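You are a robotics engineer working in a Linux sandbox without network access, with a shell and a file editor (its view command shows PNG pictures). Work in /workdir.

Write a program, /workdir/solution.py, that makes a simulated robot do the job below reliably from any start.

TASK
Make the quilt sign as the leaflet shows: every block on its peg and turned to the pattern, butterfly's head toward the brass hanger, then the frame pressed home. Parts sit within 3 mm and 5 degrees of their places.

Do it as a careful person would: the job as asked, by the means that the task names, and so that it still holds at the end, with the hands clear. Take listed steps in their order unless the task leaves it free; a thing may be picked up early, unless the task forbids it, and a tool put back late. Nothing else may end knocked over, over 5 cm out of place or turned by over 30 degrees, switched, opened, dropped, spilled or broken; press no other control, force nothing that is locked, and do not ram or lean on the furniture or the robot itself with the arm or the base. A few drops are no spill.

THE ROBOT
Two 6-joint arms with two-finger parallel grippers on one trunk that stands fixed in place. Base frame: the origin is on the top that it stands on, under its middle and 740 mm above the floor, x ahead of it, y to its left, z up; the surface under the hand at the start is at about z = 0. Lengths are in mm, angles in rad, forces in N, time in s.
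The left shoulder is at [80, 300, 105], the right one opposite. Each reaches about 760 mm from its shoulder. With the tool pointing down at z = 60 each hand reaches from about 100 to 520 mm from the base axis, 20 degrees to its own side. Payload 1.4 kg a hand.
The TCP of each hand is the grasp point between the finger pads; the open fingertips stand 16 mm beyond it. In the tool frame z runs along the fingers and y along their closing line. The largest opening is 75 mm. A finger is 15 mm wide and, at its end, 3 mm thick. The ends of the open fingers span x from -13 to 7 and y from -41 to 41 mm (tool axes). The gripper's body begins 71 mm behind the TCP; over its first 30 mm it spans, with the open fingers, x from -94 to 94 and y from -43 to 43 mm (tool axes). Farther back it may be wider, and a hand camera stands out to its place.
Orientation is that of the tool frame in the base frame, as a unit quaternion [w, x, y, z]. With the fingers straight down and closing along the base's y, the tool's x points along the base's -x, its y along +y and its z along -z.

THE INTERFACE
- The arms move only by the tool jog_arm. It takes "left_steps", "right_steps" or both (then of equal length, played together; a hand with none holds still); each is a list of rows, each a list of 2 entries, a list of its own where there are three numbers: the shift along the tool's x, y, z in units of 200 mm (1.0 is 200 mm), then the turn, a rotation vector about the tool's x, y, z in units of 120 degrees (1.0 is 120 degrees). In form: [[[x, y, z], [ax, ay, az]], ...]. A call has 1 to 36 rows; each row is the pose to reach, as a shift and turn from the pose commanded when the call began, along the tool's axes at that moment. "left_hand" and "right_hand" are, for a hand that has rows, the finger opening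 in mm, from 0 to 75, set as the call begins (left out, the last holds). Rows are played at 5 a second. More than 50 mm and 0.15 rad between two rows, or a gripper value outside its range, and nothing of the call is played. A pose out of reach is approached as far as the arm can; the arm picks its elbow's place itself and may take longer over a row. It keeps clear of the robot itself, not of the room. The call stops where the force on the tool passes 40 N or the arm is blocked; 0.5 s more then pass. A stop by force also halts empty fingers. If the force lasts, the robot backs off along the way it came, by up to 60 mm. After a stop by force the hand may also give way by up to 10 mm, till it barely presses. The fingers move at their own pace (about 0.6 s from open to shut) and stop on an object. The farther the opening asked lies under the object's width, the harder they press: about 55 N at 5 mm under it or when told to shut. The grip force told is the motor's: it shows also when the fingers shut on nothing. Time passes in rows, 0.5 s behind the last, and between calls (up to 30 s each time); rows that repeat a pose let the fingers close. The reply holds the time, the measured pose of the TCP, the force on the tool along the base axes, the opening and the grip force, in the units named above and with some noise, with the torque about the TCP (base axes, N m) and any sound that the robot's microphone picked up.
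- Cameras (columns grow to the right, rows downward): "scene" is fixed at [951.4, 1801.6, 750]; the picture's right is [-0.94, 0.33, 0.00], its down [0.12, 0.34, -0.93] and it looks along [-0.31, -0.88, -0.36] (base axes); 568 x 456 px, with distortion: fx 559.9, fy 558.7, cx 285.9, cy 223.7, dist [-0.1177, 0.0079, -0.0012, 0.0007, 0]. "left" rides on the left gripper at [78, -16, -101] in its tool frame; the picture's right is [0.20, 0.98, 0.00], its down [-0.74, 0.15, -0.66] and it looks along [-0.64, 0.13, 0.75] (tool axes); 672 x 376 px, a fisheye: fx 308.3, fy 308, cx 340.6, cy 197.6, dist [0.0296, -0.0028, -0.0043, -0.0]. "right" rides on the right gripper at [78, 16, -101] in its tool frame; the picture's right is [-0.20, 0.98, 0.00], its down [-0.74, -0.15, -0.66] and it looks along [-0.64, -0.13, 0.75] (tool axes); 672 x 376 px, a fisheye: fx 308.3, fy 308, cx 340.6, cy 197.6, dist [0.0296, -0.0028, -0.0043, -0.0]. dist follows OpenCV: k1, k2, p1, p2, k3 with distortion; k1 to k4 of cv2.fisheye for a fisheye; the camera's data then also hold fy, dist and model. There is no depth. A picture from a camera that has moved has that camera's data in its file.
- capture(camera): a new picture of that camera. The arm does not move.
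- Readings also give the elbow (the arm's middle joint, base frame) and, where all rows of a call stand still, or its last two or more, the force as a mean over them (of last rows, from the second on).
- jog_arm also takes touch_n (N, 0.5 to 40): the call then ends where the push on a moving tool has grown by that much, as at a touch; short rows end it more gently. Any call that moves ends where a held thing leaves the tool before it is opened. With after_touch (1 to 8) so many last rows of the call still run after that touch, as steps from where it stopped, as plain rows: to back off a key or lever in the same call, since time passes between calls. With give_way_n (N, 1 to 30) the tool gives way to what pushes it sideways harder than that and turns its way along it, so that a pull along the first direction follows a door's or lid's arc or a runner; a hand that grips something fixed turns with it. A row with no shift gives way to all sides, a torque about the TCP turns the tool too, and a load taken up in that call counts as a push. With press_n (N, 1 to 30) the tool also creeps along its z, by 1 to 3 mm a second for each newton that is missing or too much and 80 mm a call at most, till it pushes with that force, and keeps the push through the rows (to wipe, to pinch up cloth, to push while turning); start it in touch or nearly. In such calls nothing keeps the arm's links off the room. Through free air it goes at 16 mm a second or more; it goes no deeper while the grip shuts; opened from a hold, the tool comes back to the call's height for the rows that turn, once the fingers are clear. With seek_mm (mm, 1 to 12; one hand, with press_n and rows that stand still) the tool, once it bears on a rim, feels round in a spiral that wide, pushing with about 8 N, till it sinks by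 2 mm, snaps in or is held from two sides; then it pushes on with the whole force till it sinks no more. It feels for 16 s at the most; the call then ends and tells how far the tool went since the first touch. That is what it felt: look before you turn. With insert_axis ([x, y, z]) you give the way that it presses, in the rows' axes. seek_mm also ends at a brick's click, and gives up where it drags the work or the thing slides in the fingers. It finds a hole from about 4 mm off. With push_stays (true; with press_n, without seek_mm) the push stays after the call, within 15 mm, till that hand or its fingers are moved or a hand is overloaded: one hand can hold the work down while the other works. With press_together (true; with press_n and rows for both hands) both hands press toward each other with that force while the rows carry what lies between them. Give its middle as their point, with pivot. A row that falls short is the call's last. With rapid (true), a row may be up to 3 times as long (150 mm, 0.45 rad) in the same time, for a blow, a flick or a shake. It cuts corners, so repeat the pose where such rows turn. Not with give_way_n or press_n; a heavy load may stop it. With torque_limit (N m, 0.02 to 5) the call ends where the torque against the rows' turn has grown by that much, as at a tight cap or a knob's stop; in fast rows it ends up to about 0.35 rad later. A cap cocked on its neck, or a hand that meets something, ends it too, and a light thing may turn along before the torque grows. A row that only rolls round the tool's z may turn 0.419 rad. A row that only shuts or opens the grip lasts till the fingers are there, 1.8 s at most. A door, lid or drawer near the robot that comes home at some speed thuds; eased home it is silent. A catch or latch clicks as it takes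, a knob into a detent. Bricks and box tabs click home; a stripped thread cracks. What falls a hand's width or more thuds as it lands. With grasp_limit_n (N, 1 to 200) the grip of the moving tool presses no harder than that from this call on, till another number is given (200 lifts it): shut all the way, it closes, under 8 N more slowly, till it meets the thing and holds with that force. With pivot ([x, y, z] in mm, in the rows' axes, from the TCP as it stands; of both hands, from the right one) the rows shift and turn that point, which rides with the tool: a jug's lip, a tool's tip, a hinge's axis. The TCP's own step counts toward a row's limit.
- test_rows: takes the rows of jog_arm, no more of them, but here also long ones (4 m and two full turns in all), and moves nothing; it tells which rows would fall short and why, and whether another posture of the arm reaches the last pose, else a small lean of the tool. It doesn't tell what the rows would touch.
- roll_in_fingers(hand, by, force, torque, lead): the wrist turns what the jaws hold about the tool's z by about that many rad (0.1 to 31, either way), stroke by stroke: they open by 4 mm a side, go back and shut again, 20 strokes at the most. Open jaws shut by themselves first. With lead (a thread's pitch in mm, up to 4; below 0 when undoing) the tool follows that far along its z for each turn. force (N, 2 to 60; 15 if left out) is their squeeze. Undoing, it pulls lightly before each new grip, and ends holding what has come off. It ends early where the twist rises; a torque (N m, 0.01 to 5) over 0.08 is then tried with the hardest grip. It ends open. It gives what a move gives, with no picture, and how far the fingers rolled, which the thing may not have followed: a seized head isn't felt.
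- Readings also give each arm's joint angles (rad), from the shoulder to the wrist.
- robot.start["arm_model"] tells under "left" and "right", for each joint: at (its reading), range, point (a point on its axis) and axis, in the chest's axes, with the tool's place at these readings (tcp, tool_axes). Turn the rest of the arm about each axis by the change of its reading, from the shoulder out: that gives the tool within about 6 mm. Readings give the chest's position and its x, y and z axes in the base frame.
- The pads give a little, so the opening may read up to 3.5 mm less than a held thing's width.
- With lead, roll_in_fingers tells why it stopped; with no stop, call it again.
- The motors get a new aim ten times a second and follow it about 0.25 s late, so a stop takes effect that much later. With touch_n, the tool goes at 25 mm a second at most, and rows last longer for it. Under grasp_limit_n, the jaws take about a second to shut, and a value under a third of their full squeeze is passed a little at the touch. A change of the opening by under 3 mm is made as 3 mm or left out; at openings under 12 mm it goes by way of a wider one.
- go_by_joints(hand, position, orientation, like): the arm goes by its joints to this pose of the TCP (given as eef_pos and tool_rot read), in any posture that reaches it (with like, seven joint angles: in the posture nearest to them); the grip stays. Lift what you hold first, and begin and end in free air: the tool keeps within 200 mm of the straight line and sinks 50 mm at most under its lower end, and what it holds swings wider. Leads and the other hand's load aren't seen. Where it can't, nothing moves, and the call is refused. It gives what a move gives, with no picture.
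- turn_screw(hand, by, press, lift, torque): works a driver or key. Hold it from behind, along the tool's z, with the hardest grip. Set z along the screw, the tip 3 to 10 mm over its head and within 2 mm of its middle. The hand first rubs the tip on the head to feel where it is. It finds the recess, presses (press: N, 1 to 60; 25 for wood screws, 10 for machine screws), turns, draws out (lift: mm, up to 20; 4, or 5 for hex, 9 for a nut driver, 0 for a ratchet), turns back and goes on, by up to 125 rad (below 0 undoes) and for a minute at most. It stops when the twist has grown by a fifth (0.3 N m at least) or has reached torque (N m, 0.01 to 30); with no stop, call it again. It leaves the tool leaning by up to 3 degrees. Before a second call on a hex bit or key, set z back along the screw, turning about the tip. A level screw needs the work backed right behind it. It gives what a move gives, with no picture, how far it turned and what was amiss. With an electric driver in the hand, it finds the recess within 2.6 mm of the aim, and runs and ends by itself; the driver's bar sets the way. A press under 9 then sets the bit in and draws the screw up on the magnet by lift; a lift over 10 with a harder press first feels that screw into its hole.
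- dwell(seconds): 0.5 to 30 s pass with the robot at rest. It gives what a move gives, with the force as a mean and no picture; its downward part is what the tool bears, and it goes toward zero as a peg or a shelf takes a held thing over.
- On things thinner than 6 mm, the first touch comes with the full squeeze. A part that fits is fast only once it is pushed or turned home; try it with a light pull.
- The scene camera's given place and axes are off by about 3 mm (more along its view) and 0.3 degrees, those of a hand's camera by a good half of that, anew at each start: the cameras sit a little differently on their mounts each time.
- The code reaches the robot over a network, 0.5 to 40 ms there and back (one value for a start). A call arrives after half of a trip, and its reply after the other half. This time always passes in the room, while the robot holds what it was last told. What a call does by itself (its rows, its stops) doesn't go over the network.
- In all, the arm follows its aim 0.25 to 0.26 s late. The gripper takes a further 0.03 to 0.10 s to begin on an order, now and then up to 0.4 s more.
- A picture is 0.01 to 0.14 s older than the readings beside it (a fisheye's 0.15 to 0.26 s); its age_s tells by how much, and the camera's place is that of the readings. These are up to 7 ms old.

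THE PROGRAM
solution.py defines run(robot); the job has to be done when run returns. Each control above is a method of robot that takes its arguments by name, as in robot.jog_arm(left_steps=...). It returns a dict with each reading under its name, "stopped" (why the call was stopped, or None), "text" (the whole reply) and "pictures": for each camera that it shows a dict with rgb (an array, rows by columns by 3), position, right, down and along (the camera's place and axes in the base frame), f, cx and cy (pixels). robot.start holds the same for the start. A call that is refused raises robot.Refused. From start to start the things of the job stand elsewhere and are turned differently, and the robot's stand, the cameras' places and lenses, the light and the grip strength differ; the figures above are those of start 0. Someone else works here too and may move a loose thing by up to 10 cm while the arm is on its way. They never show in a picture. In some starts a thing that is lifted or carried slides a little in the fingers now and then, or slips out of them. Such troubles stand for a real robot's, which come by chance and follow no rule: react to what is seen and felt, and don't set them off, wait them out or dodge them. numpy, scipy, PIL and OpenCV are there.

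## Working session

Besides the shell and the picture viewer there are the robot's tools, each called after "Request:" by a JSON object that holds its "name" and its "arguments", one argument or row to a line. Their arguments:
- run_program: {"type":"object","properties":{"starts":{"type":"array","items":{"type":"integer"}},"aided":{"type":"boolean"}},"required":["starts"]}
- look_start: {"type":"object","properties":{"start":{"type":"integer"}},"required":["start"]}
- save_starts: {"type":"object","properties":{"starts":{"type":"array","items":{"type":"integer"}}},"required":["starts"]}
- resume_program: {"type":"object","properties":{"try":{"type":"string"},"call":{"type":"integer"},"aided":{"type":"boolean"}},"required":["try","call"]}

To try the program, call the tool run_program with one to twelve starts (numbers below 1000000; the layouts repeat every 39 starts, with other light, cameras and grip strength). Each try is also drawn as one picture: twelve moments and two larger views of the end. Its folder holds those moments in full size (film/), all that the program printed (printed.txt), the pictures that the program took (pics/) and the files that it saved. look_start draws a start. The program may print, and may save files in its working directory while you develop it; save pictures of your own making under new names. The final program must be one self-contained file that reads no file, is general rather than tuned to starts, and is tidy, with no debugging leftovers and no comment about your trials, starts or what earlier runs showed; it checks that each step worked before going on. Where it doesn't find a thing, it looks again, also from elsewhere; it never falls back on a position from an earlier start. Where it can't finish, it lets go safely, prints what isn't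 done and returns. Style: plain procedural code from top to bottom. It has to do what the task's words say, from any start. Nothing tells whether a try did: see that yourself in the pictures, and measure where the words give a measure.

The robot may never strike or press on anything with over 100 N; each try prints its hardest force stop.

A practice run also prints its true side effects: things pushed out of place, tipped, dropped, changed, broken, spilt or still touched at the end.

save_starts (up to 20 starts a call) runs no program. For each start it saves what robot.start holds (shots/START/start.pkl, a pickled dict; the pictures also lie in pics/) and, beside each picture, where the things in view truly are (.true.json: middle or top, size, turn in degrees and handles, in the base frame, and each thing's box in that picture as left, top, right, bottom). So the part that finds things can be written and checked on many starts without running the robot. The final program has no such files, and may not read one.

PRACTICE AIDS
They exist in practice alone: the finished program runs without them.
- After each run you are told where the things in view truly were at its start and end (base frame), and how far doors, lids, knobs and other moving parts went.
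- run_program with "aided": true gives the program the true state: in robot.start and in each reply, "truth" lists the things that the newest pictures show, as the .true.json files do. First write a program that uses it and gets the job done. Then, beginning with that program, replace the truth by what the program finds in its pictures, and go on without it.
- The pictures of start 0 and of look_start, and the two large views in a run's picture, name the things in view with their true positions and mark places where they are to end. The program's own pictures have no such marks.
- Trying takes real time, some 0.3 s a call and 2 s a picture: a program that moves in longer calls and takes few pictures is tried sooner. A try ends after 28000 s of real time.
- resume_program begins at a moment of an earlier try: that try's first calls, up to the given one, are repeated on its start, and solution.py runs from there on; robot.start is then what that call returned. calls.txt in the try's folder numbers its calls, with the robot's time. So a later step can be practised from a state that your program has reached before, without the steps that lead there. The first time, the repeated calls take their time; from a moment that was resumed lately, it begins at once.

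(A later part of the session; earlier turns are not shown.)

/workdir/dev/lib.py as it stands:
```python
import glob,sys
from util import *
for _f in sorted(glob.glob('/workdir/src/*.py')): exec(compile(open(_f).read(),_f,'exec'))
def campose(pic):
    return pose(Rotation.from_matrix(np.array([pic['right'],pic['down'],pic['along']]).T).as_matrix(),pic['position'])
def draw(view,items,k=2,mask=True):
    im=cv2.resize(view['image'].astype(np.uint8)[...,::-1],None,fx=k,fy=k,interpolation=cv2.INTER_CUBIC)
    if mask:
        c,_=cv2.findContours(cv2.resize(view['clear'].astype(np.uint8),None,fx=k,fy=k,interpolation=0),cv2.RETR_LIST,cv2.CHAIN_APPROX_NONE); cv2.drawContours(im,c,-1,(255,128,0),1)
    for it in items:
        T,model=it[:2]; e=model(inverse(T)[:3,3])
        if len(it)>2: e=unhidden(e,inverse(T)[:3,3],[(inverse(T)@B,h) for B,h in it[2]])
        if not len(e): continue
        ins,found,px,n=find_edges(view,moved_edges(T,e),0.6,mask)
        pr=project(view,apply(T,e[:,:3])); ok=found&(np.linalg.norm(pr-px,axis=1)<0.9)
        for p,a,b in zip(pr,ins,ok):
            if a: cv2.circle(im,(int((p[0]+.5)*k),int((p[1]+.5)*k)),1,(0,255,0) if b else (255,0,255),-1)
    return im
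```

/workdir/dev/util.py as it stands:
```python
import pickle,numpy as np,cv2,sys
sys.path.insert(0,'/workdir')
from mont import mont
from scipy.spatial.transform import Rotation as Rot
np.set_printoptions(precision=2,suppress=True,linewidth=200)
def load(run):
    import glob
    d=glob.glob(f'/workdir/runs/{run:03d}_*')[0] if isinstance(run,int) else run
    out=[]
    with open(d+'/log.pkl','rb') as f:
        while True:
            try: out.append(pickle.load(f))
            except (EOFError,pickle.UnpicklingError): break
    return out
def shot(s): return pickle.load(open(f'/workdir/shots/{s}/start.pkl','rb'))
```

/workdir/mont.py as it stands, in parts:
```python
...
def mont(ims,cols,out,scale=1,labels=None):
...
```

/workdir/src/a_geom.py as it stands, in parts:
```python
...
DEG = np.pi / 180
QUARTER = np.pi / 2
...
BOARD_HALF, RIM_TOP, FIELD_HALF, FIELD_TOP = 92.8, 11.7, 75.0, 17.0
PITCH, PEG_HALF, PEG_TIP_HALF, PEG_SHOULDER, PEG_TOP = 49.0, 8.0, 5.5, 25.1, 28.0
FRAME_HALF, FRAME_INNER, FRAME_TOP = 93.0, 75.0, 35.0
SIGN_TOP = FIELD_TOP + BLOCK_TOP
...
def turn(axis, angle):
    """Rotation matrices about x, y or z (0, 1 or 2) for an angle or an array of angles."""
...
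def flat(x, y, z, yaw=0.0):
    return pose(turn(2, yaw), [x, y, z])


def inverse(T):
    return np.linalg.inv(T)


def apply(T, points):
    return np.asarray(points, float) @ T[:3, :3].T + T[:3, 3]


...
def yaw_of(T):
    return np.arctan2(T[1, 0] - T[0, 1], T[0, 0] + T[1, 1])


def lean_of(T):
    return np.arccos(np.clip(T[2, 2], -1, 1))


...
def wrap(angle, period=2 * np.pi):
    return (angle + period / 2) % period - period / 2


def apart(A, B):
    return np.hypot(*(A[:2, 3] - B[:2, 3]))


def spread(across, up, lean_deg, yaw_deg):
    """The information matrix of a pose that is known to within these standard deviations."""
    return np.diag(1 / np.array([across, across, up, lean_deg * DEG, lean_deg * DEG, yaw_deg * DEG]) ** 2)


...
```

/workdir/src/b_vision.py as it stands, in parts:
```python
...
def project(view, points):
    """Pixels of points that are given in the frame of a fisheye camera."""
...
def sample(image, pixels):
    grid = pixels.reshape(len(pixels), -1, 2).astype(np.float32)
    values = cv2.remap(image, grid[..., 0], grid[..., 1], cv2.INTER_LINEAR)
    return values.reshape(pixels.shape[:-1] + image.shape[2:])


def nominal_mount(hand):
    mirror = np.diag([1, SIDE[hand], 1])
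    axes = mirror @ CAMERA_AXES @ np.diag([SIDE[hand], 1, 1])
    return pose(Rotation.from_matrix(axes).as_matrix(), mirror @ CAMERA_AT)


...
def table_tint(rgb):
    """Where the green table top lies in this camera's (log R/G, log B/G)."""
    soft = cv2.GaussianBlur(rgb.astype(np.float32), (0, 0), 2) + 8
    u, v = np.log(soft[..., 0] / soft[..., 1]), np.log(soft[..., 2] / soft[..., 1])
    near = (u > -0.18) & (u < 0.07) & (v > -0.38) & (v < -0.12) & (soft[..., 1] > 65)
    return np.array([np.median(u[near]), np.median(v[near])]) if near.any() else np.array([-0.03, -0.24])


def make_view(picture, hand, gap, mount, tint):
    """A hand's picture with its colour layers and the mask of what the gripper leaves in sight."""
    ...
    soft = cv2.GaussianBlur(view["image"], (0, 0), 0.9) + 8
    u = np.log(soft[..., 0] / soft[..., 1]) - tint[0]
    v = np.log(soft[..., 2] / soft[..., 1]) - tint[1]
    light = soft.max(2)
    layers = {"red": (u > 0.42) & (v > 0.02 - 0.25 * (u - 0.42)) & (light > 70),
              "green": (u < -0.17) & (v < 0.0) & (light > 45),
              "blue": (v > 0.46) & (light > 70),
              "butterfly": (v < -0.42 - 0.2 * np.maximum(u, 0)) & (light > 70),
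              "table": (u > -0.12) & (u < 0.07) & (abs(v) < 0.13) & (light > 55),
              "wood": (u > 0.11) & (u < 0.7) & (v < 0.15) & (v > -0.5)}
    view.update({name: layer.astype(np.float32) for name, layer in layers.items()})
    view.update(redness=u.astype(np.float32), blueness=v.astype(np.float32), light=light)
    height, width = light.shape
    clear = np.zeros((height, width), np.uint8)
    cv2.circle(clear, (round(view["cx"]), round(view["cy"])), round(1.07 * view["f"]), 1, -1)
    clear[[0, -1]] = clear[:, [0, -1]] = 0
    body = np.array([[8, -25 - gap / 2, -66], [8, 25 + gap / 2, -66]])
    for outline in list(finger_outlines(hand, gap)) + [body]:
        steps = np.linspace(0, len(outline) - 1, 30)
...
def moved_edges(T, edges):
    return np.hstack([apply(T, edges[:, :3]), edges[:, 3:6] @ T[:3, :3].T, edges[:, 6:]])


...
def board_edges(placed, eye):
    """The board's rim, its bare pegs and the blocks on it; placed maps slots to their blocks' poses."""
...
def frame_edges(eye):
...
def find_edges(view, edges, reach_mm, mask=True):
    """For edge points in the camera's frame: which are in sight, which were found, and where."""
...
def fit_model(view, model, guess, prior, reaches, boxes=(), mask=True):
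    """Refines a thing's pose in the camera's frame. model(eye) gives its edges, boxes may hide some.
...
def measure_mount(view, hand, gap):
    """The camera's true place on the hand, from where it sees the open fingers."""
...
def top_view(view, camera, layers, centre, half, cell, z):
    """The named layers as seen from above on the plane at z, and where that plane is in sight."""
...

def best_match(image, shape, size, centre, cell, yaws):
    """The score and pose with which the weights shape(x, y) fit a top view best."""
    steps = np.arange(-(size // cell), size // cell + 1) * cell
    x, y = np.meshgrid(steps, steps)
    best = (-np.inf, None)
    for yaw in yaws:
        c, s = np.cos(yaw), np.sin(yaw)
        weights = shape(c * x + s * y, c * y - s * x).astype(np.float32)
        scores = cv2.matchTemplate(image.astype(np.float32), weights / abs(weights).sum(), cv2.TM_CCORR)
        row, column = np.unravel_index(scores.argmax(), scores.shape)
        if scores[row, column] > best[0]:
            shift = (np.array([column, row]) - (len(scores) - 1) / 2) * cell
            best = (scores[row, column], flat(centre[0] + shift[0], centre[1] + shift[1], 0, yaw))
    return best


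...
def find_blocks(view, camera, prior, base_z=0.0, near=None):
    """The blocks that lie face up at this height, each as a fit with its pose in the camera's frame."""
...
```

View /workdir/v/a.png

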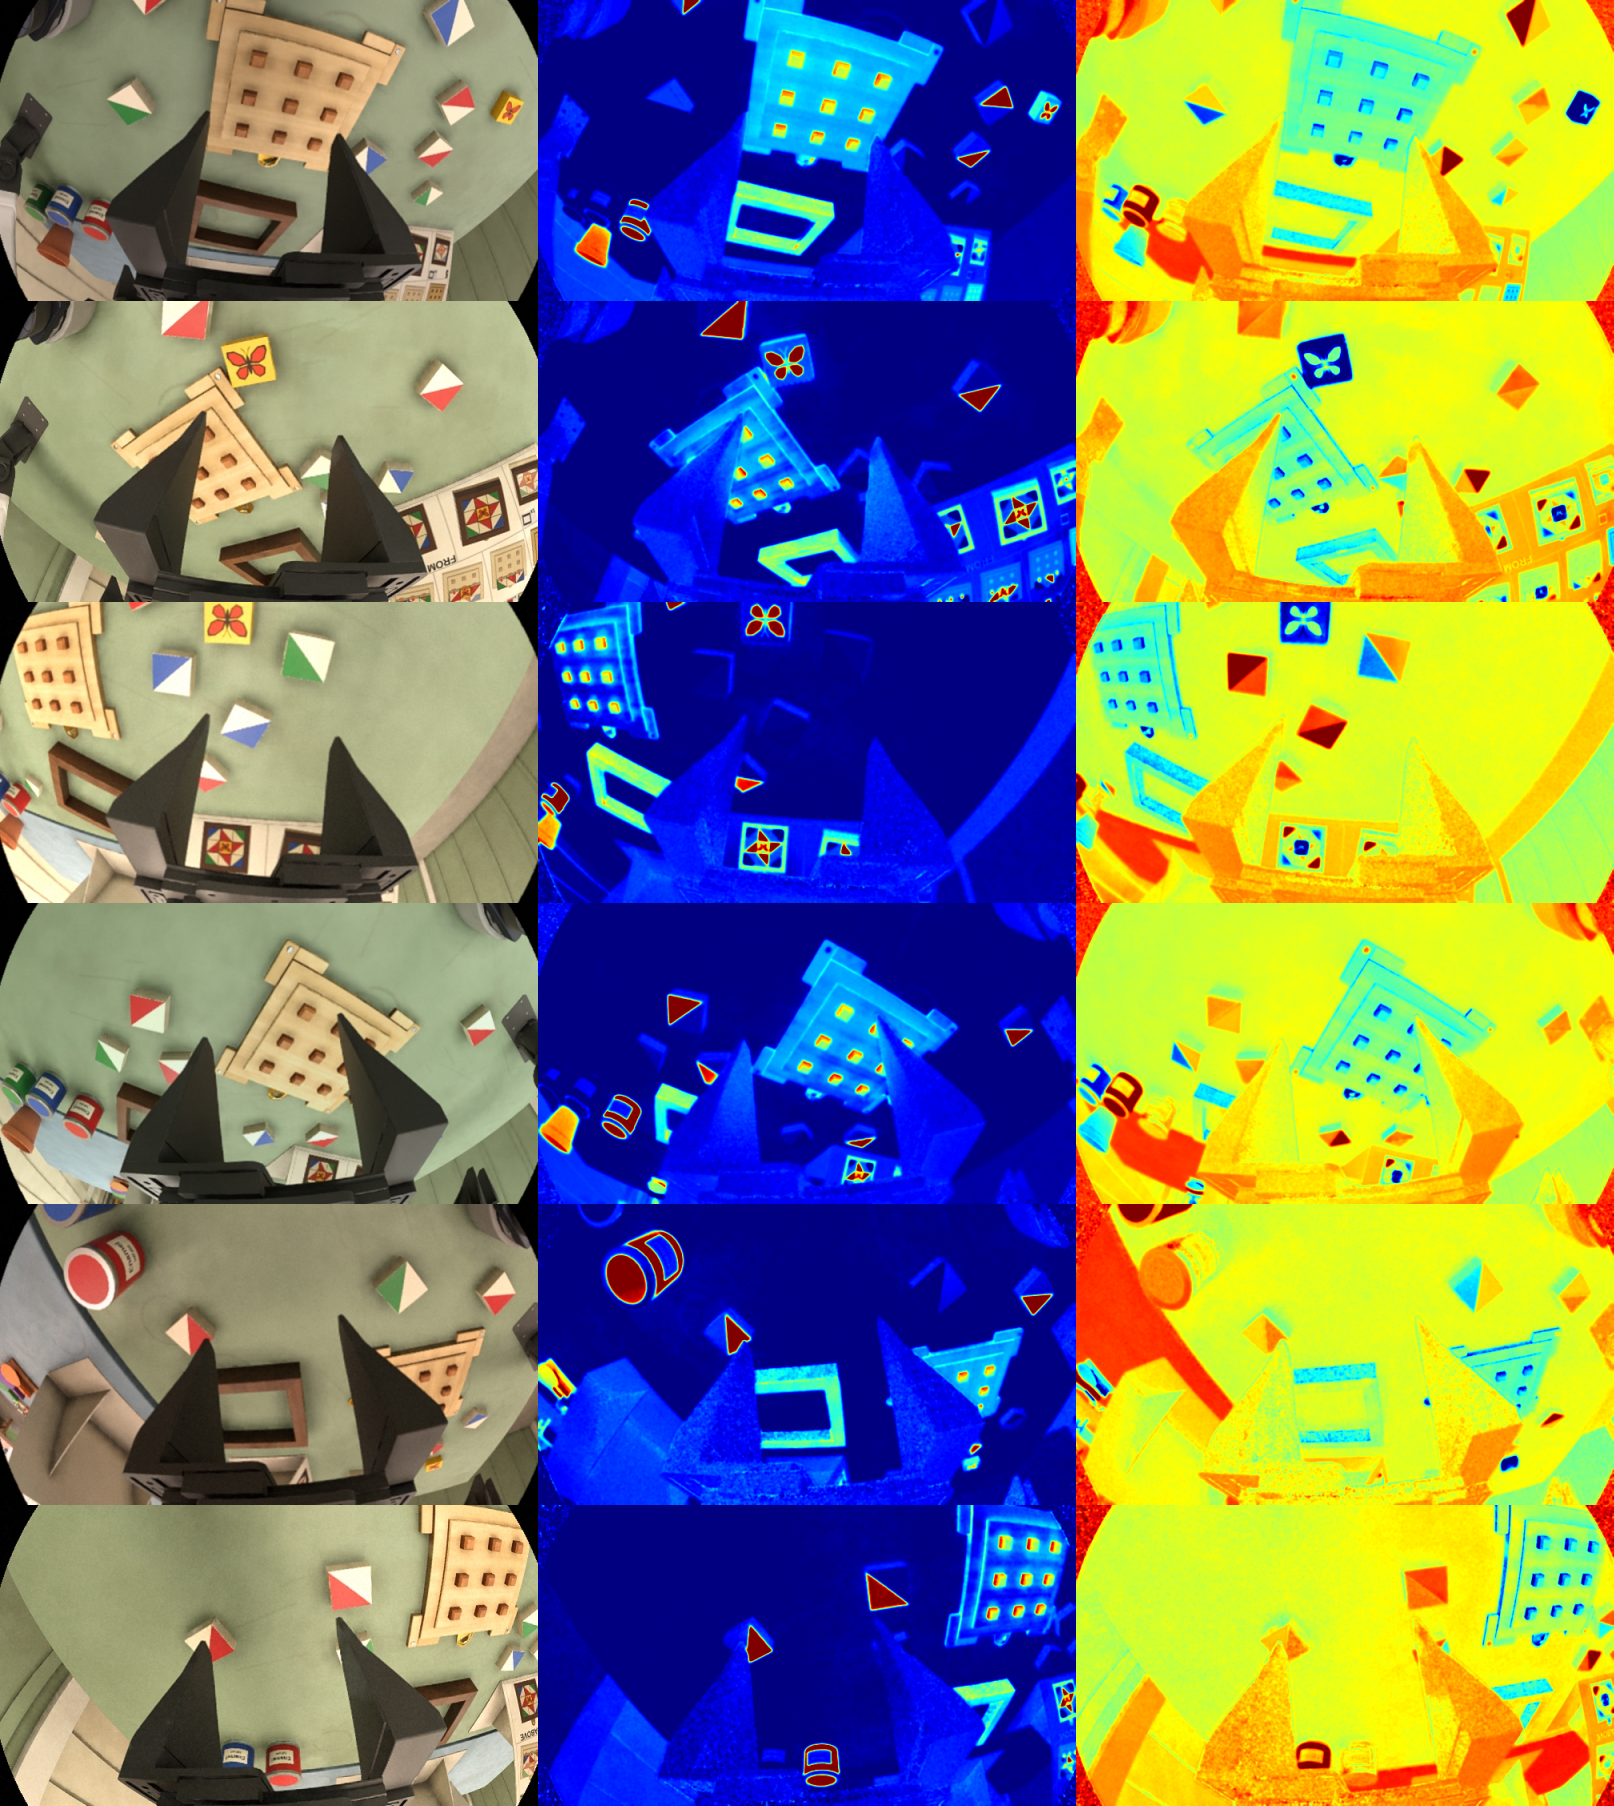

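```bash
cd /workdir; python3 - <<'E'
import re
s=open('src/b_vision.py').read()
s=s.replace('''              "wood": (u > 0.11) & (u < 0.7) & (v < 0.15) & (v > -0.5)}
''','''              "peg": (u > 0.34) & (u < 0.8) & (v < 0.05) & (v > -0.6),
              "frame": (u > 0.25) & (u < 0.7) & (v < 0.2) & (v > -0.4) & (light < 175)}
''')
s+='''

def peg_shape(x, y):
    on_peg = np.maximum(abs(wrap(x, PITCH)), abs(wrap(y, PITCH))) < PEG_HALF + 1
    square = np.maximum(abs(x), abs(y))
    return np.where(on_peg & (square < FIELD_HALF), 1.0, -0.13 * (square < BOARD_HALF))


def hanger_scores(view, T):
    """For each quarter turn of a board, how much brass shows where its hanger would then be."""
    x, y = (a.ravel() for a in np.meshgrid(np.arange(-14, 15, 2.0), BOARD_HALF + np.arange(6, 34, 2.0)))
    places = [apply(T @ flat(0, 0, 0, k * QUARTER), np.c_[x, y, np.full(len(x), 3.0)]) for k in range(4)]
    return np.array([(sample(view["brass"], project(view, p)) * sample(view["clear"], project(view, p))).mean()
                     for p in places])


def find_board(view, camera, prior):
    """The bare board as a fit, in any of its four turns, or None."""
    centre = camera[:2, 3] + 200 * camera[:2, 2]
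    layer, clear = top_view(view, camera, ["peg"], centre, 480, 4, PEG_SHOULDER - 2)
    score, T = best_match(layer[..., 0] * clear, peg_shape, 132, centre, 4, np.arange(0, 90, 4) * DEG)
    if score < 0.17:
        return None
    fit = fit_model(view, lambda eye: board_edges({}, eye), inverse(camera) @ T, prior, (8, 6, 4, 2.5, 1.2, 0.7))
    fit.update(kind="board", match=score, range=np.linalg.norm(fit["pose"][:3, 3]))
    return fit if fit["share"] > 0.6 and fit["count"] >= 80 else None


def frame_shape(x, y):
    square = np.maximum(abs(x), abs(y))
    ring = (square < FRAME_HALF + 2) & (square > FRAME_INNER - 2)
    return np.where(ring, 1.0, -0.6 * ((square < FRAME_INNER - 22) | (abs(square - FRAME_HALF - 28) < 6)))


def find_frame(view, camera, prior):
    """The frame on the table as a fit, in any of its four turns, or None."""
    centre = camera[:2, 3] + 250 * camera[:2, 2]
    layer, clear = top_view(view, camera, ["frame"], centre, 520, 4, FRAME_TOP / 2)
    score, T = best_match(layer[..., 0] * clear, frame_shape, 176, centre, 4, np.arange(0, 90, 4) * DEG)
    if score < 0.2:
        return None
    fit = fit_model(view, frame_edges, inverse(camera) @ T, prior, (14, 10, 7, 4, 2.5, 1.2, 0.7))
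    fit.update(kind="frame", match=score, range=np.linalg.norm(fit["pose"][:3, 3]))
    return fit if fit["share"] > 0.0 and fit["count"] >= 0 else None
'''
s=s.replace('''              "table":''','''              "brass": (v < -0.36 - 0.2 * np.maximum(u, 0)) & (light > 45),
              "table":''')
open('src/b_vision.py','w').write(s)
E
cat > dev/t_bf.py <<'E'
from lib import *
import time
def truths(L):
    d={}
    for n,name,kw,r in L:
        if isinstance(r,dict):
            for t in r.get('truth',[]): d[(t['name'],tuple(t['centre']))]=t
    return list(d.values())
def tpose(t):
    T=flat(t['centre'][0],t['centre'][1],0,t['yaw']*DEG)
    return T@flat(0,-16,0) if 'board' in t['name'] else T
if __name__=='__main__':
  ims=[]; out=[]
  for s in (0,6,12,13,39):
    L=load(f'/workdir/runs/006_start{s}'); tr=truths(L)
    B=tpose([t for t in tr if 'board' in t['name']][0]); F=tpose([t for t in tr if 'frame' in t['name']][0])
    M={}; k=0
    for n,name,kw,r in L:
        if name!='capture': last=r; continue
        h=list(r['pictures'])[0]; p=r['pictures'][h]; tint=table_tint(p['rgb'])
        if h not in M: M[h]=measure_mount(make_view(p,h,75,nominal_mount(h),tint),h,75)[0]
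        v=make_view(p,h,75,M[h],tint); C=campose(p); t0=time.time()
        b=find_board(v,C,spread(20,15,4,10)); f=find_frame(v,C,spread(20,15,4,10)); dt=time.time()-t0
        bl=[x for x in find_blocks(v,C,spread(10,8,3,10)) if x['table']>0.3]
        o=f'{s} {k} {h[0]}'
        for x,T in ((b,B),(f,F)):
            if x is None: o+=' | -'; continue
            W=C@x['pose']; o+=f" | {x['kind']} d{apart(W,T):.0f} y{np.degrees(wrap(yaw_of(W)-yaw_of(T),QUARTER)):.1f} l{np.degrees(lean_of(W)):.1f} m{x['match']:.2f} s{x['share']:.2f} n{x['count']} r{x['range']:.0f}"
            if x is b:
                kk=round(wrap(yaw_of(T)-yaw_of(W))/QUARTER); o+=' '+str(np.roll(hanger_scores(v,x['pose']),-kk))
        if k%16<6: print(o)
        out.append(dict(s=s,k=k,h=h,q=np.delete(last[h+'_joint angles'],2),r={a:b_ for a,b_ in last.items() if a!='truth'},C=C,M=M[h],board=b,frame=f,blocks=bl,B=B,F=F,tr=tr)); k+=1
        ims.append(draw(v,([(b['pose'],lambda e:board_edges({},e))] if b else [])+([(f['pose'],frame_edges)] if f else []),1,False))
  pickle.dump((out,ims),open('bf.pkl','wb')); print(dt)
E
cd dev; time python3 t_bf.py
```

```text
0 0 l | board d27 y2.2 l3.3 m0.33 s1.00 n172 r341 [0.42 0.   0.   0.  ] | frame d70 y0.8 l2.4 m0.25 s0.79 n70 r467
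0 1 l | board d15 y2.6 l3.5 m0.30 s0.99 n177 r309 [0.51 0.   0.   0.  ] | frame d64 y-6.4 l37.6 m0.21 s0.98 n197 r632
0 2 l | board d2 y2.4 l3.5 m0.33 s0.98 n156 r318 [0.29 0.   0.   0.  ] | frame d11 y1.9 l3.4 m0.37 s0.54 n109 r537
0 3 l | - | -
0 4 l | board d11 y1.9 l4.3 m0.33 s0.98 n143 r190 [0.72 0.   0.   0.  ] | frame d20 y4.9 l1.8 m0.25 s0.47 n68 r331
0 5 l | - | frame d19 y25.8 l13.2 m0.24 s0.24 n44 r408
0 16 r | board d18 y0.4 l3.5 m0.32 s0.98 n156 r450 [0. 0. 0. 0.] | frame d39 y-1.0 l5.1 m0.41 s0.55 n113 r447
0 17 r | - | frame d35 y-0.5 l4.9 m0.32 s0.67 n76 r394
0 18 r | - | frame d54 y1.5 l5.7 m0.20 s0.56 n59 r356
0 19 r | - | -
0 20 r | board d15 y0.3 l3.5 m0.20 s0.99 n96 r242 [0.49 0.   0.   0.  ] | frame d15 y-0.4 l2.7 m0.28 s0.56 n80 r417
0 21 r | board d10 y0.2 l3.5 m0.28 s0.98 n128 r195 [0.42 0.   0.   0.  ] | frame d31 y2.0 l4.9 m0.28 s0.51 n66 r374
6 0 l | - | -
6 1 l | board d6 y0.3 l1.5 m0.21 s1.00 n119 r371 [0.41 0.   0.   0.  ] | -
6 2 l | board d7 y0.3 l1.6 m0.35 s0.99 n166 r401 [0.52 0.   0.   0.  ] | -
6 3 l | - | -
6 4 l | board d5 y-0.2 l1.1 m0.33 s0.99 n156 r198 [0.04 0.   0.   0.  ] | -
6 5 l | board d7 y-0.0 l1.5 m0.28 s0.99 n130 r207 [0.02 0.   0.   0.  ] | -
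6 16 r | board d26 y4.4 l1.6 m0.18 s1.00 n109 r390 [0.13 0.   0.   0.  ] | -
6 17 r | board d14 y4.1 l1.0 m0.21 s0.99 n121 r369 [0.43 0.   0.   0.  ] | -
6 18 r | board d18 y4.2 l0.6 m0.32 s0.99 n142 r395 [0.2 0.  0.  0. ] | -
6 19 r | - | -
6 20 r | board d11 y4.3 l1.2 m0.31 s0.99 n132 r180 [0.58 0.   0.   0.  ] | frame d28 y3.9 l1.2 m0.22 s0.53 n73 r397
6 21 r | board d11 y4.0 l1.0 m0.40 s0.99 n172 r234 [0.14 0.   0.   0.  ] | frame d30 y4.3 l1.0 m0.21 s0.78 n88 r495
12 0 l | - | -
12 1 l | - | -
12 2 l | board d14 y-3.0 l2.6 m0.22 s0.99 n136 r438 [0.35 0.   0.   0.  ] | frame d72 y-6.4 l4.1 m0.28 s0.76 n84 r495
12 3 l | - | -
12 4 l | board d13 y-3.4 l2.4 m0.32 s0.99 n150 r185 [0.06 0.   0.   0.  ] | -
12 5 l | board d11 y-2.7 l2.9 m0.35 s0.99 n172 r245 [0.64 0.   0.   0.  ] | -
12 16 r | board d34 y-1.2 l4.6 m0.24 s1.00 n164 r369 [0.15 0.   0.   0.  ] | -
12 17 r | board d22 y-1.4 l4.9 m0.22 s0.98 n161 r344 [0.22 0.   0.   0.  ] | frame d26 y-1.2 l4.7 m0.23 s0.64 n73 r531
12 18 r | board d9 y-1.3 l5.1 m0.32 s0.98 n165 r367 [0.03 0.   0.   0.  ] | -
12 19 r | - | -
12 20 r | board d15 y-1.2 l5.0 m0.26 s0.99 n151 r233 [0.02 0.   0.   0.  ] | -
12 21 r | board d18 y-1.4 l5.0 m0.31 s1.00 n168 r259 [0.52 0.   0.   0.  ] | frame d20 y0.4 l3.3 m0.23 s0.71 n59 r398
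13 0 l | - | -
13 1 l | - | -
13 2 l | board d12 y0.1 l2.5 m0.26 s0.99 n153 r442 [0.44 0.06 0.   0.  ] | -
13 3 l | - | -
13 4 l | board d7 y-0.6 l2.4 m0.30 s0.99 n145 r182 [0. 0. 0. 0.] | -
13 5 l | board d6 y0.1 l2.5 m0.37 s1.00 n170 r239 [0.68 0.   0.   0.  ] | -
13 16 r | board d2 y-0.0 l0.7 m0.28 s0.99 n144 r368 [0.29 0.   0.   0.  ] | -
13 17 r | board d1 y-0.2 l0.8 m0.26 s0.99 n146 r344 [0.28 0.   0.   0.  ] | -
13 18 r | board d2 y-0.1 l0.9 m0.35 s0.98 n179 r367 [0.13 0.05 0.   0.  ] | -
13 19 r | - | frame d4 y-0.7 l0.4 m0.36 s0.61 n135 r542
13 20 r | board d4 y0.1 l1.0 m0.31 s1.00 n158 r223 [0.   0.05 0.   0.  ] | -
13 21 r | board d2 y-0.1 l1.1 m0.37 s0.98 n165 r250 [0.46 0.06 0.   0.  ] | -
39 0 l | board d27 y2.1 l3.1 m0.32 s0.99 n170 r340 [0.36 0.   0.   0.  ] | frame d74 y0.9 l2.5 m0.25 s0.80 n67 r462
39 1 l | board d17 y2.2 l3.4 m0.32 s0.99 n176 r308 [0.51 0.   0.   0.  ] | -
39 2 l | board d5 y2.2 l3.4 m0.31 s0.97 n149 r317 [0.25 0.   0.   0.  ] | frame d9 y2.0 l3.0 m0.38 s0.54 n108 r543
39 3 l | - | -
39 4 l | board d11 y1.7 l4.4 m0.30 s0.96 n134 r188 [0.71 0.   0.   0.  ] | frame d20 y4.4 l1.9 m0.25 s0.50 n72 r330
39 5 l | - | frame d27 y21.9 l10.7 m0.23 s0.27 n46 r395
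39 16 r | board d20 y0.3 l3.4 m0.29 s0.99 n155 r452 [0. 0. 0. 0.] | frame d40 y-1.0 l5.0 m0.43 s0.51 n108 r449
39 17 r | - | frame d26 y-0.5 l3.9 m0.32 s0.56 n62 r408
39 18 r | - | frame d26 y2.0 l7.8 m0.22 s0.53 n50 r391
39 19 r | - | -
39 20 r | board d15 y0.4 l3.5 m0.20 s0.98 n95 r242 [0.47 0.   0.   0.  ] | frame d15 y-0.3 l2.7 m0.29 s0.58 n82 r417
39 21 r | board d9 y0.3 l3.5 m0.28 s0.97 n128 r195 [0.41 0.   0.   0.  ] | frame d30 y2.0 l4.8 m0.26 s0.51 n67 r377
0.07981228828430176
real	0m58.351s
user	0m58.112s
sys	0m0.716s
```

```bash
cd /workdir/dev; cat > t_f2.py <<'E'
from lib import *
out,ims=pickle.load(open('bf.pkl','rb'))
c=[(o['frame']['range'],i) for i,o in enumerate(out) if o['frame'] and o['frame']['count']>80 and o['frame']['share']>0.4]
c.sort(); print(c[:12],[(out[i]['s'],out[i]['k']) for _,i in c[:12]])
L=load(4); cs=[list(r['pictures'].values())[0]['rgb'][...,::-1] for n,name,kw,r in L if name=='capture']
print(len(cs))
mont(cs,4,'/workdir/v/a.png',0.6,labels=list(range(len(cs))))
E
python3 t_f2.py
```

```text
[(np.float64(301.06277967535425), 25), (np.float64(301.3337652023327), 153), (np.float64(342.45787798399414), 86), (np.float64(355.097566847945), 26), (np.float64(355.15686589214965), 154), (np.float64(361.4809077533594), 72), (np.float64(387.68254634979724), 139), (np.float64(406.2768347249251), 138), (np.float64(411.4826085162006), 10), (np.float64(416.8776202826413), 148), (np.float64(434.01031637775725), 57), (np.float64(440.0093109808587), 7)] [(0, 25), (39, 25), (12, 22), (0, 26), (39, 26), (12, 8), (39, 11), (39, 10), (0, 10), (39, 20), (6, 25), (0, 7)]
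14
```

View /workdir/v/a.png

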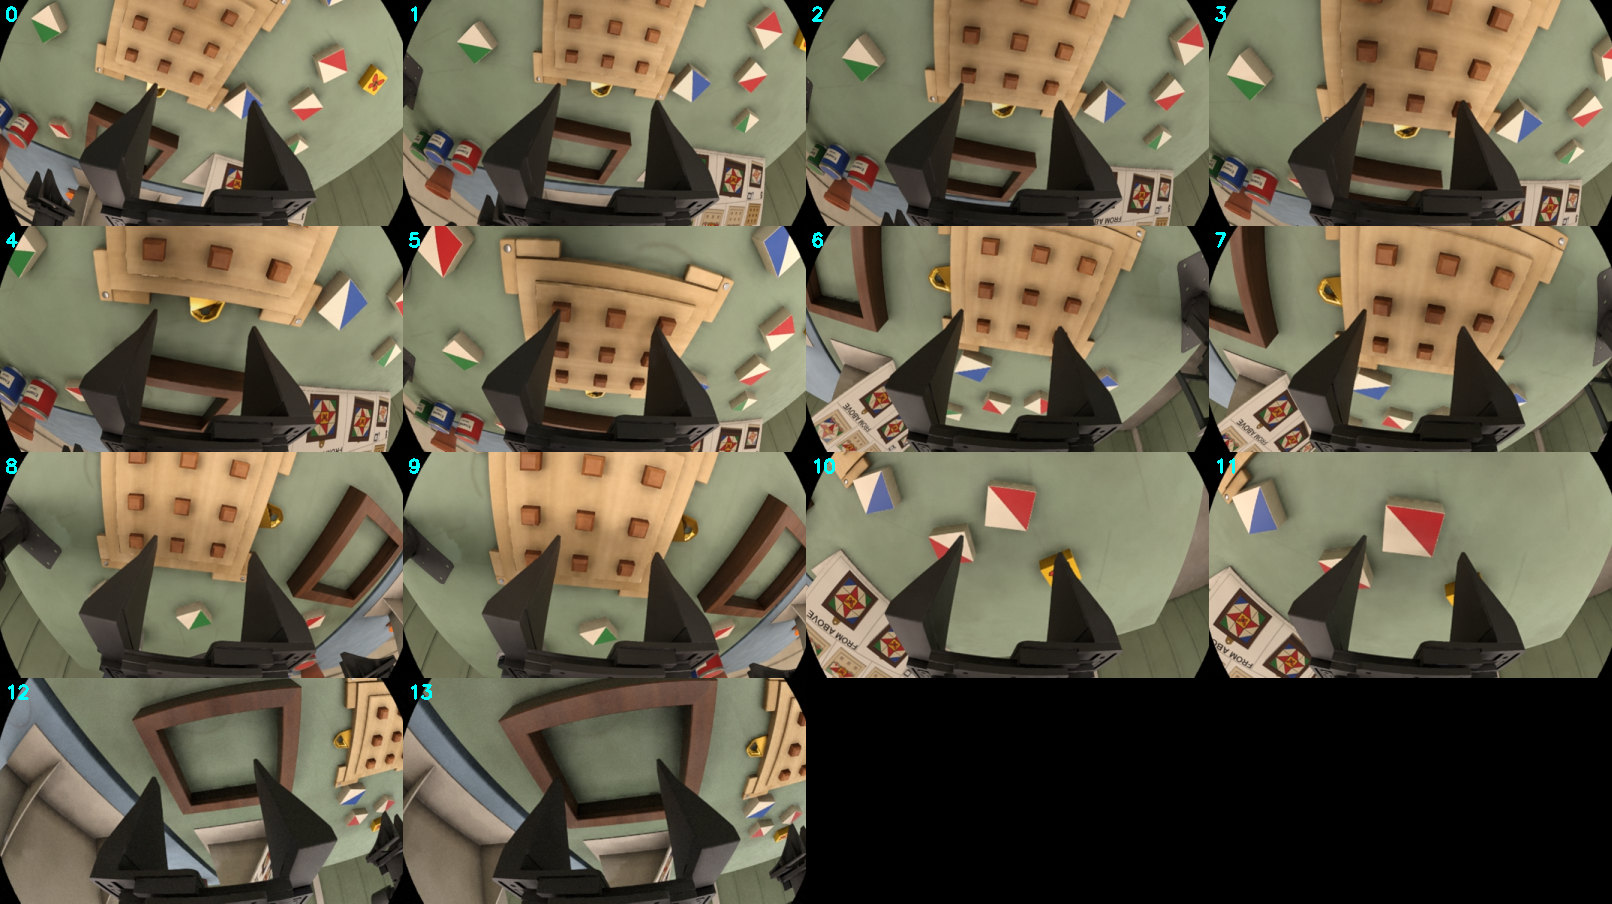

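```bash
cd /workdir/dev; cat > t_f3.py <<'E'
from lib import *
L=load(4); cs=[r for n,name,kw,r in L if name=='capture']
ims=[]
for i in (12,13):
    h=list(cs[i]['pictures'])[0]; p=cs[i]['pictures'][h]
    v=make_view(p,h,75,nominal_mount(h),table_tint(p['rgb'])); C=campose(p)
    f=find_frame(v,C,spread(20,15,4,10)); print(f['share'],f['count'],(C@f['pose'])[:3,3],np.degrees(lean_of(C@f['pose'])))
    v['image']=(v['image']/255)**0.6*255
    ims.append(draw(v,[(f['pose'],frame_edges)],3,False)[:800,300:1700])
mont(ims,1,'/workdir/v/a.png')
E
python3 t_f3.py
```

```text
0.5585365853658537 100 [470.66 -67.1    3.98] 3.375988971731721
0.4870689655172415 72 [471.25 -78.89   1.61] 4.122363035809321
```

View /workdir/v/a.png

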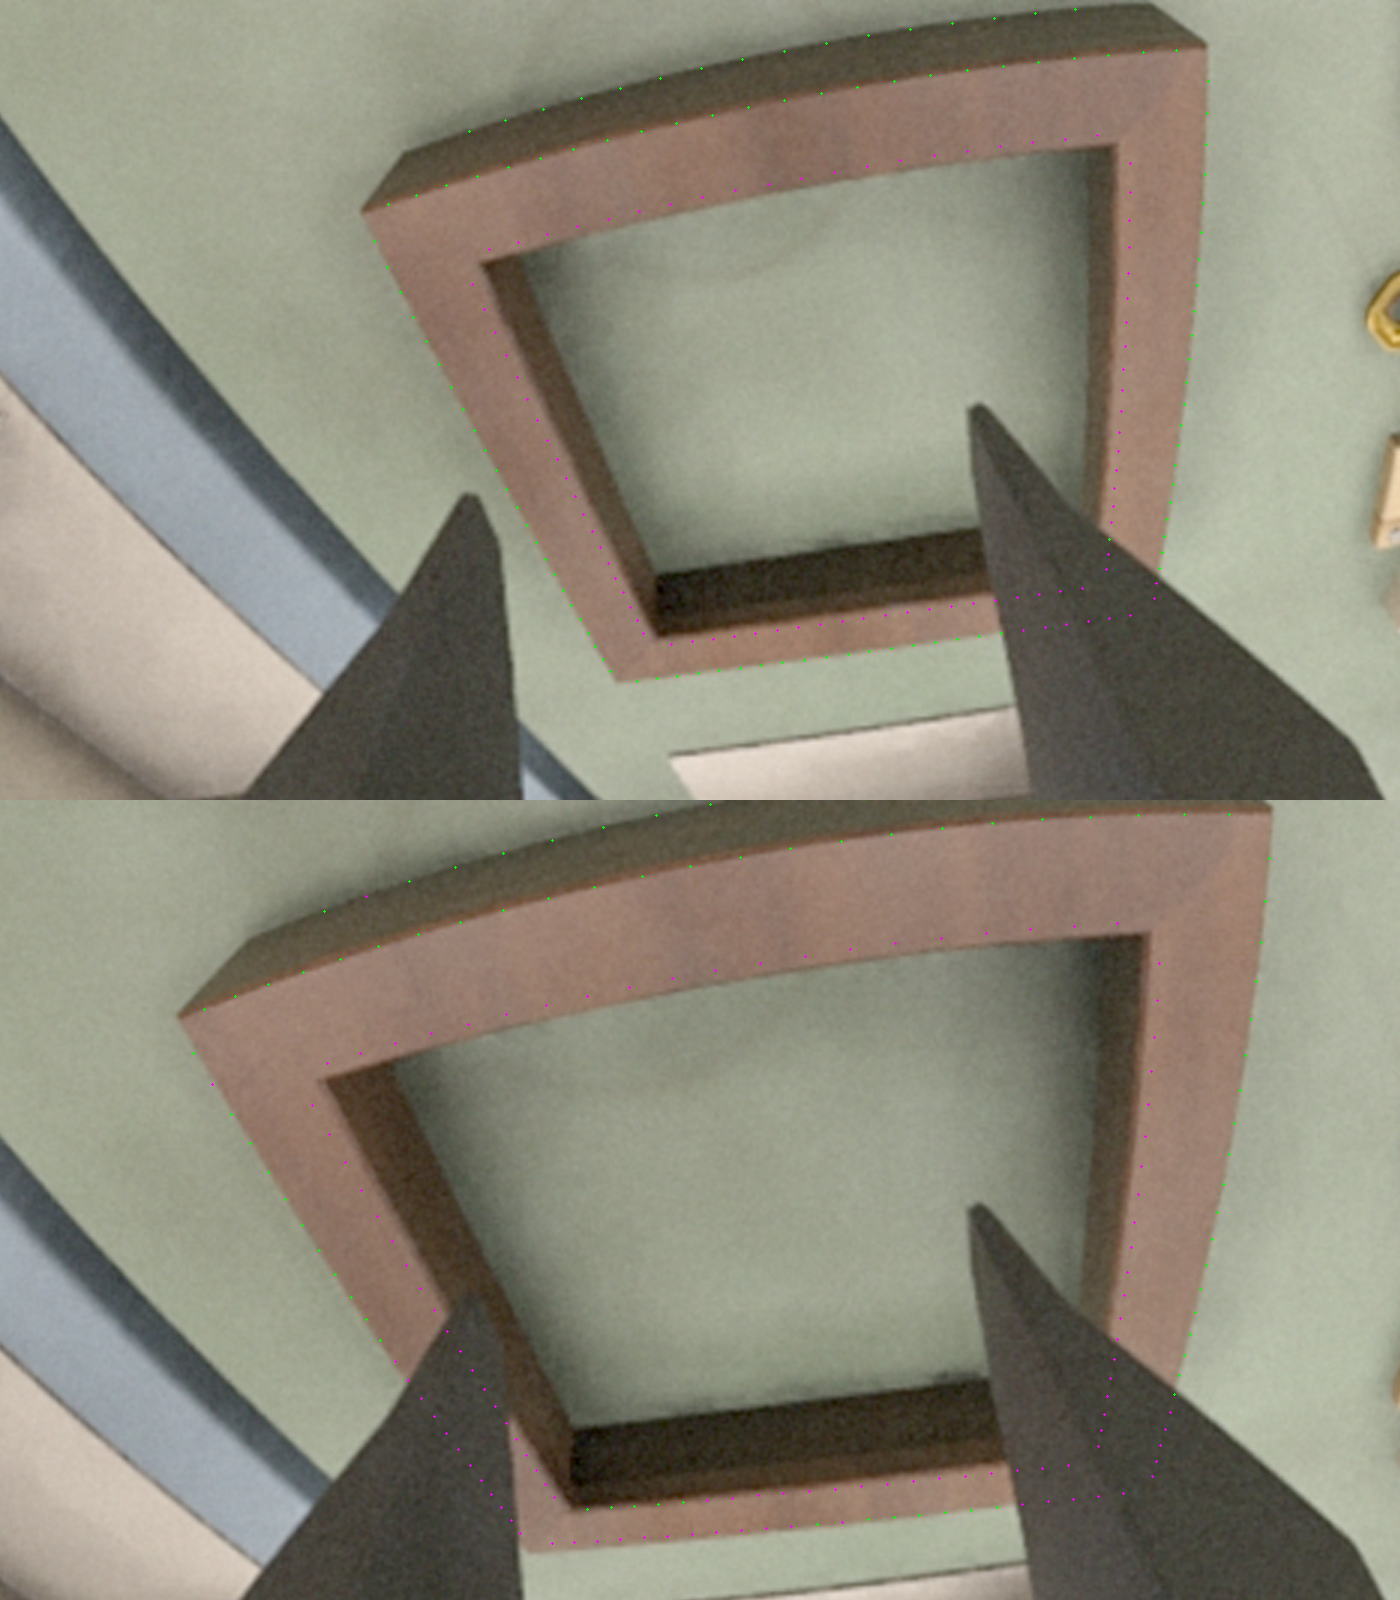

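```bash
cd /workdir/dev; cat > t_f4.py <<'E'
import lib
from lib import *
L=load(4); cs=[r for n,name,kw,r in L if name=='capture']
for i in (12,13):
    h=list(cs[i]['pictures'])[0]; p=cs[i]['pictures'][h]
    v=make_view(p,h,75,nominal_mount(h),table_tint(p['rgb'])); C=campose(p)
    for inner in (71,71.5,72,72.5,73):
        lib.FRAME_INNER=inner
        f=find_frame(v,C,spread(20,15,4,10)); T=f['pose']
        e=frame_edges(inverse(T)[:3,3]); ins,fd,px,n=find_edges(v,moved_edges(T,e),1.5); r=((project(v,apply(T,e[:,:3]))-px)*n).sum(1)
        print(inner,f['share'],f['count'],np.std(r[ins&fd]),(C@T)[:3,3],np.degrees(lean_of(C@T)))
    lib.FRAME_INNER=72; T=find_frame(v,C,spread(20,15,4,10))['pose']; eye=inverse(T)[:3,3]; print('eye',eye)
    for k in range(4):
        al=(eye@turn(2,k*QUARTER))[0]
        # brightness along the inner wall, as position on table plane
        xs=np.arange(64,100,1.0)
        for y0 in (0,):
            P=apply(T@flat(0,0,0,k*QUARTER),np.stack(np.broadcast_arrays(xs[:,None],np.arange(-30,30,2.)[None],0.),-1))
            g=sample(v['image'],project(v,P)); print(k,round(al),np.median(g[...,1],1).astype(int))
E
python3 t_f4.py
```

```text
71 0.7414634146341463 130 0.6304367178152191 [470.45 -67.24   4.3 ] 3.2422387479134613
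71.5 0.9304878048780489 161 0.4296649522440261 [470.41 -67.26   4.14] 3.19848696757737
72 0.9670731707317075 167 0.33868550884718973 [470.58 -67.16   3.85] 3.252439629597015
72.5 0.9585365853658536 165 0.35163736017667735 [470.77 -67.01   3.59] 3.2559112921562203
73 0.7243902439024391 126 0.45446775491639374 [470.74 -67.     3.68] 3.2941547912168803
eye [-158.28   10.27  219.46]
0 -158 [107 106 103 102  99  95  91  87  84  81  78  76  70  55  37  21  14  12  12  13  14  14  15  15  15  15  15  16  16  16  17  16  16  16  17  17]
1 10 [86 84 81 77 74 71 68 67 63 63 62 55 42 37 38 37 38 38 40 49 66 83 88 88 86 85 85 85 86 86 85 83 83 83 84 85]
2 158 [68 67 67 67 67 68 67 68 67 67 68 69 70 69 70 69 59 41 35 34 35 35 34 34 34 34 32 31 29 41 69 75 79 84 90 95]
3 -10 [81 77 74 72 69 68 65 63 63 60 58 54 41 30 27 28 29 29 30 31 30 30 36 46 59 70 74 74 73 74 74 73 72 71 71 71]
71 0.33959537572254334 47 0.7699134267435507 [482.73 -67.63  -0.74] 4.2755443647390345
71.5 0.3730272596843615 52 0.7184151743002415 [483.07 -67.12  -1.3 ] 4.272594132188523
72 0.3917378917378917 55 0.7812981327793286 [483.42 -66.47  -1.9 ] 4.406918533537288
72.5 0.4202279202279202 59 0.7451646123824442 [483.76 -66.17  -2.34] 4.464735454821432
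73 0.4131054131054131 58 0.7250865526786167 [483.75 -66.66  -2.04] 4.816242197056353
eye [-165.42   21.14  165.11]
0 -165 [85 82 78 75 73 73 71 66 55 40 26 15 11 11 12 12 13 13 13 13 14 14 15 14 15 15 16 16 16 16 16 15 15 15 15 15]
1 21 [73 70 68 66 66 61 59 55 55 52 48 38 31 31 31 31 32 33 34 33 37 47 66 83 86 86 86 86 85 86 86 86 85 83 82 83]
2 165 [97 97 96 96 96 97 97 97 98 95 74 68 72 72 72 74 73 73 75 75 74 75 76 75 76 76 77 76 76 77 78 77 79 79 80 81]
3 -21 [82 80 77 73 70 68 66 62 59 55 52 50 47 45 43 40 36 26 21 20 20 20 19 19 20 21 21 22 24 24 25 26 26 27 31 40]
```

```bash
cd /workdir; python3 - <<'E'
s=open('src/b_vision.py').read()
s=s.replace('''def best_match(''','''def upright_view(view, camera, layer, centre, half, cell, low, high):
    """A top view of what shows the layer's colour both at the low and at the high level."""
    levels = [top_view(view, camera, [layer], centre, half, cell, z) for z in (low, high)]
    return np.minimum(*[shown[..., 0] * clear for shown, clear in levels])


def best_match(''')
s=s.replace('''    layer, clear = top_view(view, camera, ["peg"], centre, 480, 4, PEG_SHOULDER - 2)
    score, T = best_match(layer[..., 0] * clear, peg_shape, 132, centre, 4, np.arange(0, 90, 4) * DEG)
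    if score < 0.17:''','''    image = upright_view(view, camera, "peg", centre, 480, 4, FIELD_TOP + 3, PEG_SHOULDER)
    score, T = best_match(image, peg_shape, 132, centre, 4, np.arange(0, 90, 4) * DEG)
    if score < 0.1:''')
s=s.replace('''    layer, clear = top_view(view, camera, ["frame"], centre, 520, 4, FRAME_TOP / 2)
    score, T = best_match(layer[..., 0] * clear, frame_shape, 176, centre, 4, np.arange(0, 90, 4) * DEG)
    if score < 0.2:''','''    image = upright_view(view, camera, "frame", centre, 520, 4, 2, FRAME_TOP - 2)
    score, T = best_match(image, frame_shape, 176, centre, 4, np.arange(0, 90, 4) * DEG)
    if score < 0.12:''')
s=s.replace("-0.6 * ((square < FRAME_INNER - 22) | (abs(square - FRAME_HALF - 28) < 6)))","-0.4 * ((square < FRAME_INNER - 8) | (abs(square - FRAME_HALF - 14) < 6)))")
open('src/b_vision.py','w').write(s)
s=open('src/a_geom.py').read()
s=s.replace("93.0, 75.0, 35.0","93.0, 72.2, 35.0")
open('src/a_geom.py','w').write(s)
E
cd dev; sed -i 's/if k%16<6: print(o)/pass/' t_bf.py; python3 t_bf.py; python3 - <<'E'
from lib import *
out,ims=pickle.load(open('bf.pkl','rb'))
print(sum(o['board'] is not None for o in out),len(out))
R=[]
for o in out:
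    if o['frame'] and o['board']:
        k=round(wrap(yaw_of(o['B'])-yaw_of(o['C']@o['board']['pose']))/QUARTER)
        C=o['B']@inverse(o['board']['pose']@flat(0,0,0,k*QUARTER))
        W=C@o['frame']['pose']; f=o['frame']
        R.append([apart(W,o['F']),W[2,3],np.degrees(wrap(yaw_of(W)-yaw_of(o['F']),QUARTER)),np.degrees(lean_of(W)),f['match'],f['share'],f['count'],f['range']])
R=np.array(R); R=R[np.argsort(R[:,5])]; print(len(R)); print(R[:32]); print(R[32::5])
E
```

```text
0.09017086029052734
129 160
66
[[128.61  13.78  -9.3    9.12   0.13   0.2   28.   290.25]
 [121.07 -29.67   5.53   3.91   0.16   0.2   37.   484.25]
 [ 76.58  11.54  -0.82   5.05   0.15   0.23  44.   491.2 ]
 [ 90.91  11.02  -0.34   3.57   0.18   0.24  44.   506.96]
 [ 90.87 -51.9    1.84   3.16   0.14   0.29  36.   522.84]
 [168.41   6.24  -2.4    7.72   0.13   0.31  52.   415.12]
 [ 91.31  -6.39 -24.49   6.78   0.19   0.31  59.   584.22]
 [ 26.27  32.55  17.49   4.24   0.13   0.32  53.   416.07]
 [ 17.74  13.34   7.3    7.4    0.17   0.39  52.   327.74]
 [ 19.71  -1.15  -8.83   3.66   0.13   0.39  46.   495.92]
 [ 18.44  13.97   7.66   7.54   0.16   0.43  57.   326.31]
 [ 92.3  -22.97  -4.19   1.23   0.16   0.43  58.   527.88]
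 [ 23.91  19.45   6.28   7.31   0.14   0.52  69.   384.65]
 [ 23.46  20.51   6.32   7.91   0.13   0.52  69.   386.03]
 [ 24.76  -6.39  -0.26   1.89   0.23   0.53  58.   395.81]
 [  8.36   6.29  -2.05   3.8    0.22   0.55 105.   306.08]
 [  7.85   5.67  -2.1    3.75   0.22   0.58 104.   307.26]
 [ 16.8   12.29  -7.69   6.01   0.15   0.6   79.   379.99]
 [  3.17  -4.02  -1.49   3.37   0.23   0.6   90.   414.66]
 [ 19.2   13.64  -8.31   6.28   0.16   0.62  82.   374.18]
 [ 32.44 -10.02   3.1    2.46   0.26   0.62  99.   459.7 ]
 [  9.4   -1.31  -4.73   3.26   0.21   0.64 105.   426.65]
 [ 29.51  19.16  -1.69   3.75   0.19   0.65 132.   445.2 ]
 [ 12.29   9.66  -2.24   3.86   0.17   0.66  74.   341.12]
 [ 11.47   8.68  -2.26   3.73   0.17   0.67  75.   343.57]
 [ 16.52  11.74  -2.12   3.89   0.17   0.71 132.   354.27]
 [ 16.51  12.23  -2.18   3.88   0.18   0.73 136.   354.36]
 [  2.38   0.2   -0.55   0.61   0.14   0.76  57.   331.14]
 [  2.14   1.33  -0.88   1.94   0.14   0.77  94.   380.76]
 [  1.68   1.44  -0.89   1.85   0.14   0.8   99.   381.17]
 [  6.5    6.14  -3.76   3.44   0.13   0.81 110.   461.19]
 [  6.79   6.91  -4.27   4.     0.13   0.81 110.   461.  ]]
[[  1.56  -1.04  -0.31   0.26   0.14   0.83 111.   419.16]
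 [  3.84   4.48  -2.69   2.61   0.14   0.88  96.   533.38]
 [  3.03  -1.5   -0.11   0.06   0.26   0.91 113.   388.5 ]
 [  2.9   -1.47  -0.3    0.13   0.17   0.94  95.   380.93]
 [  0.53   1.13  -1.21   1.18   0.14   0.95 100.   386.47]
 [  2.34   2.17  -2.07   1.54   0.23   0.96 100.   396.29]
 [  0.8   -0.11  -0.59   0.48   0.14   0.97 100.   360.93]]
```

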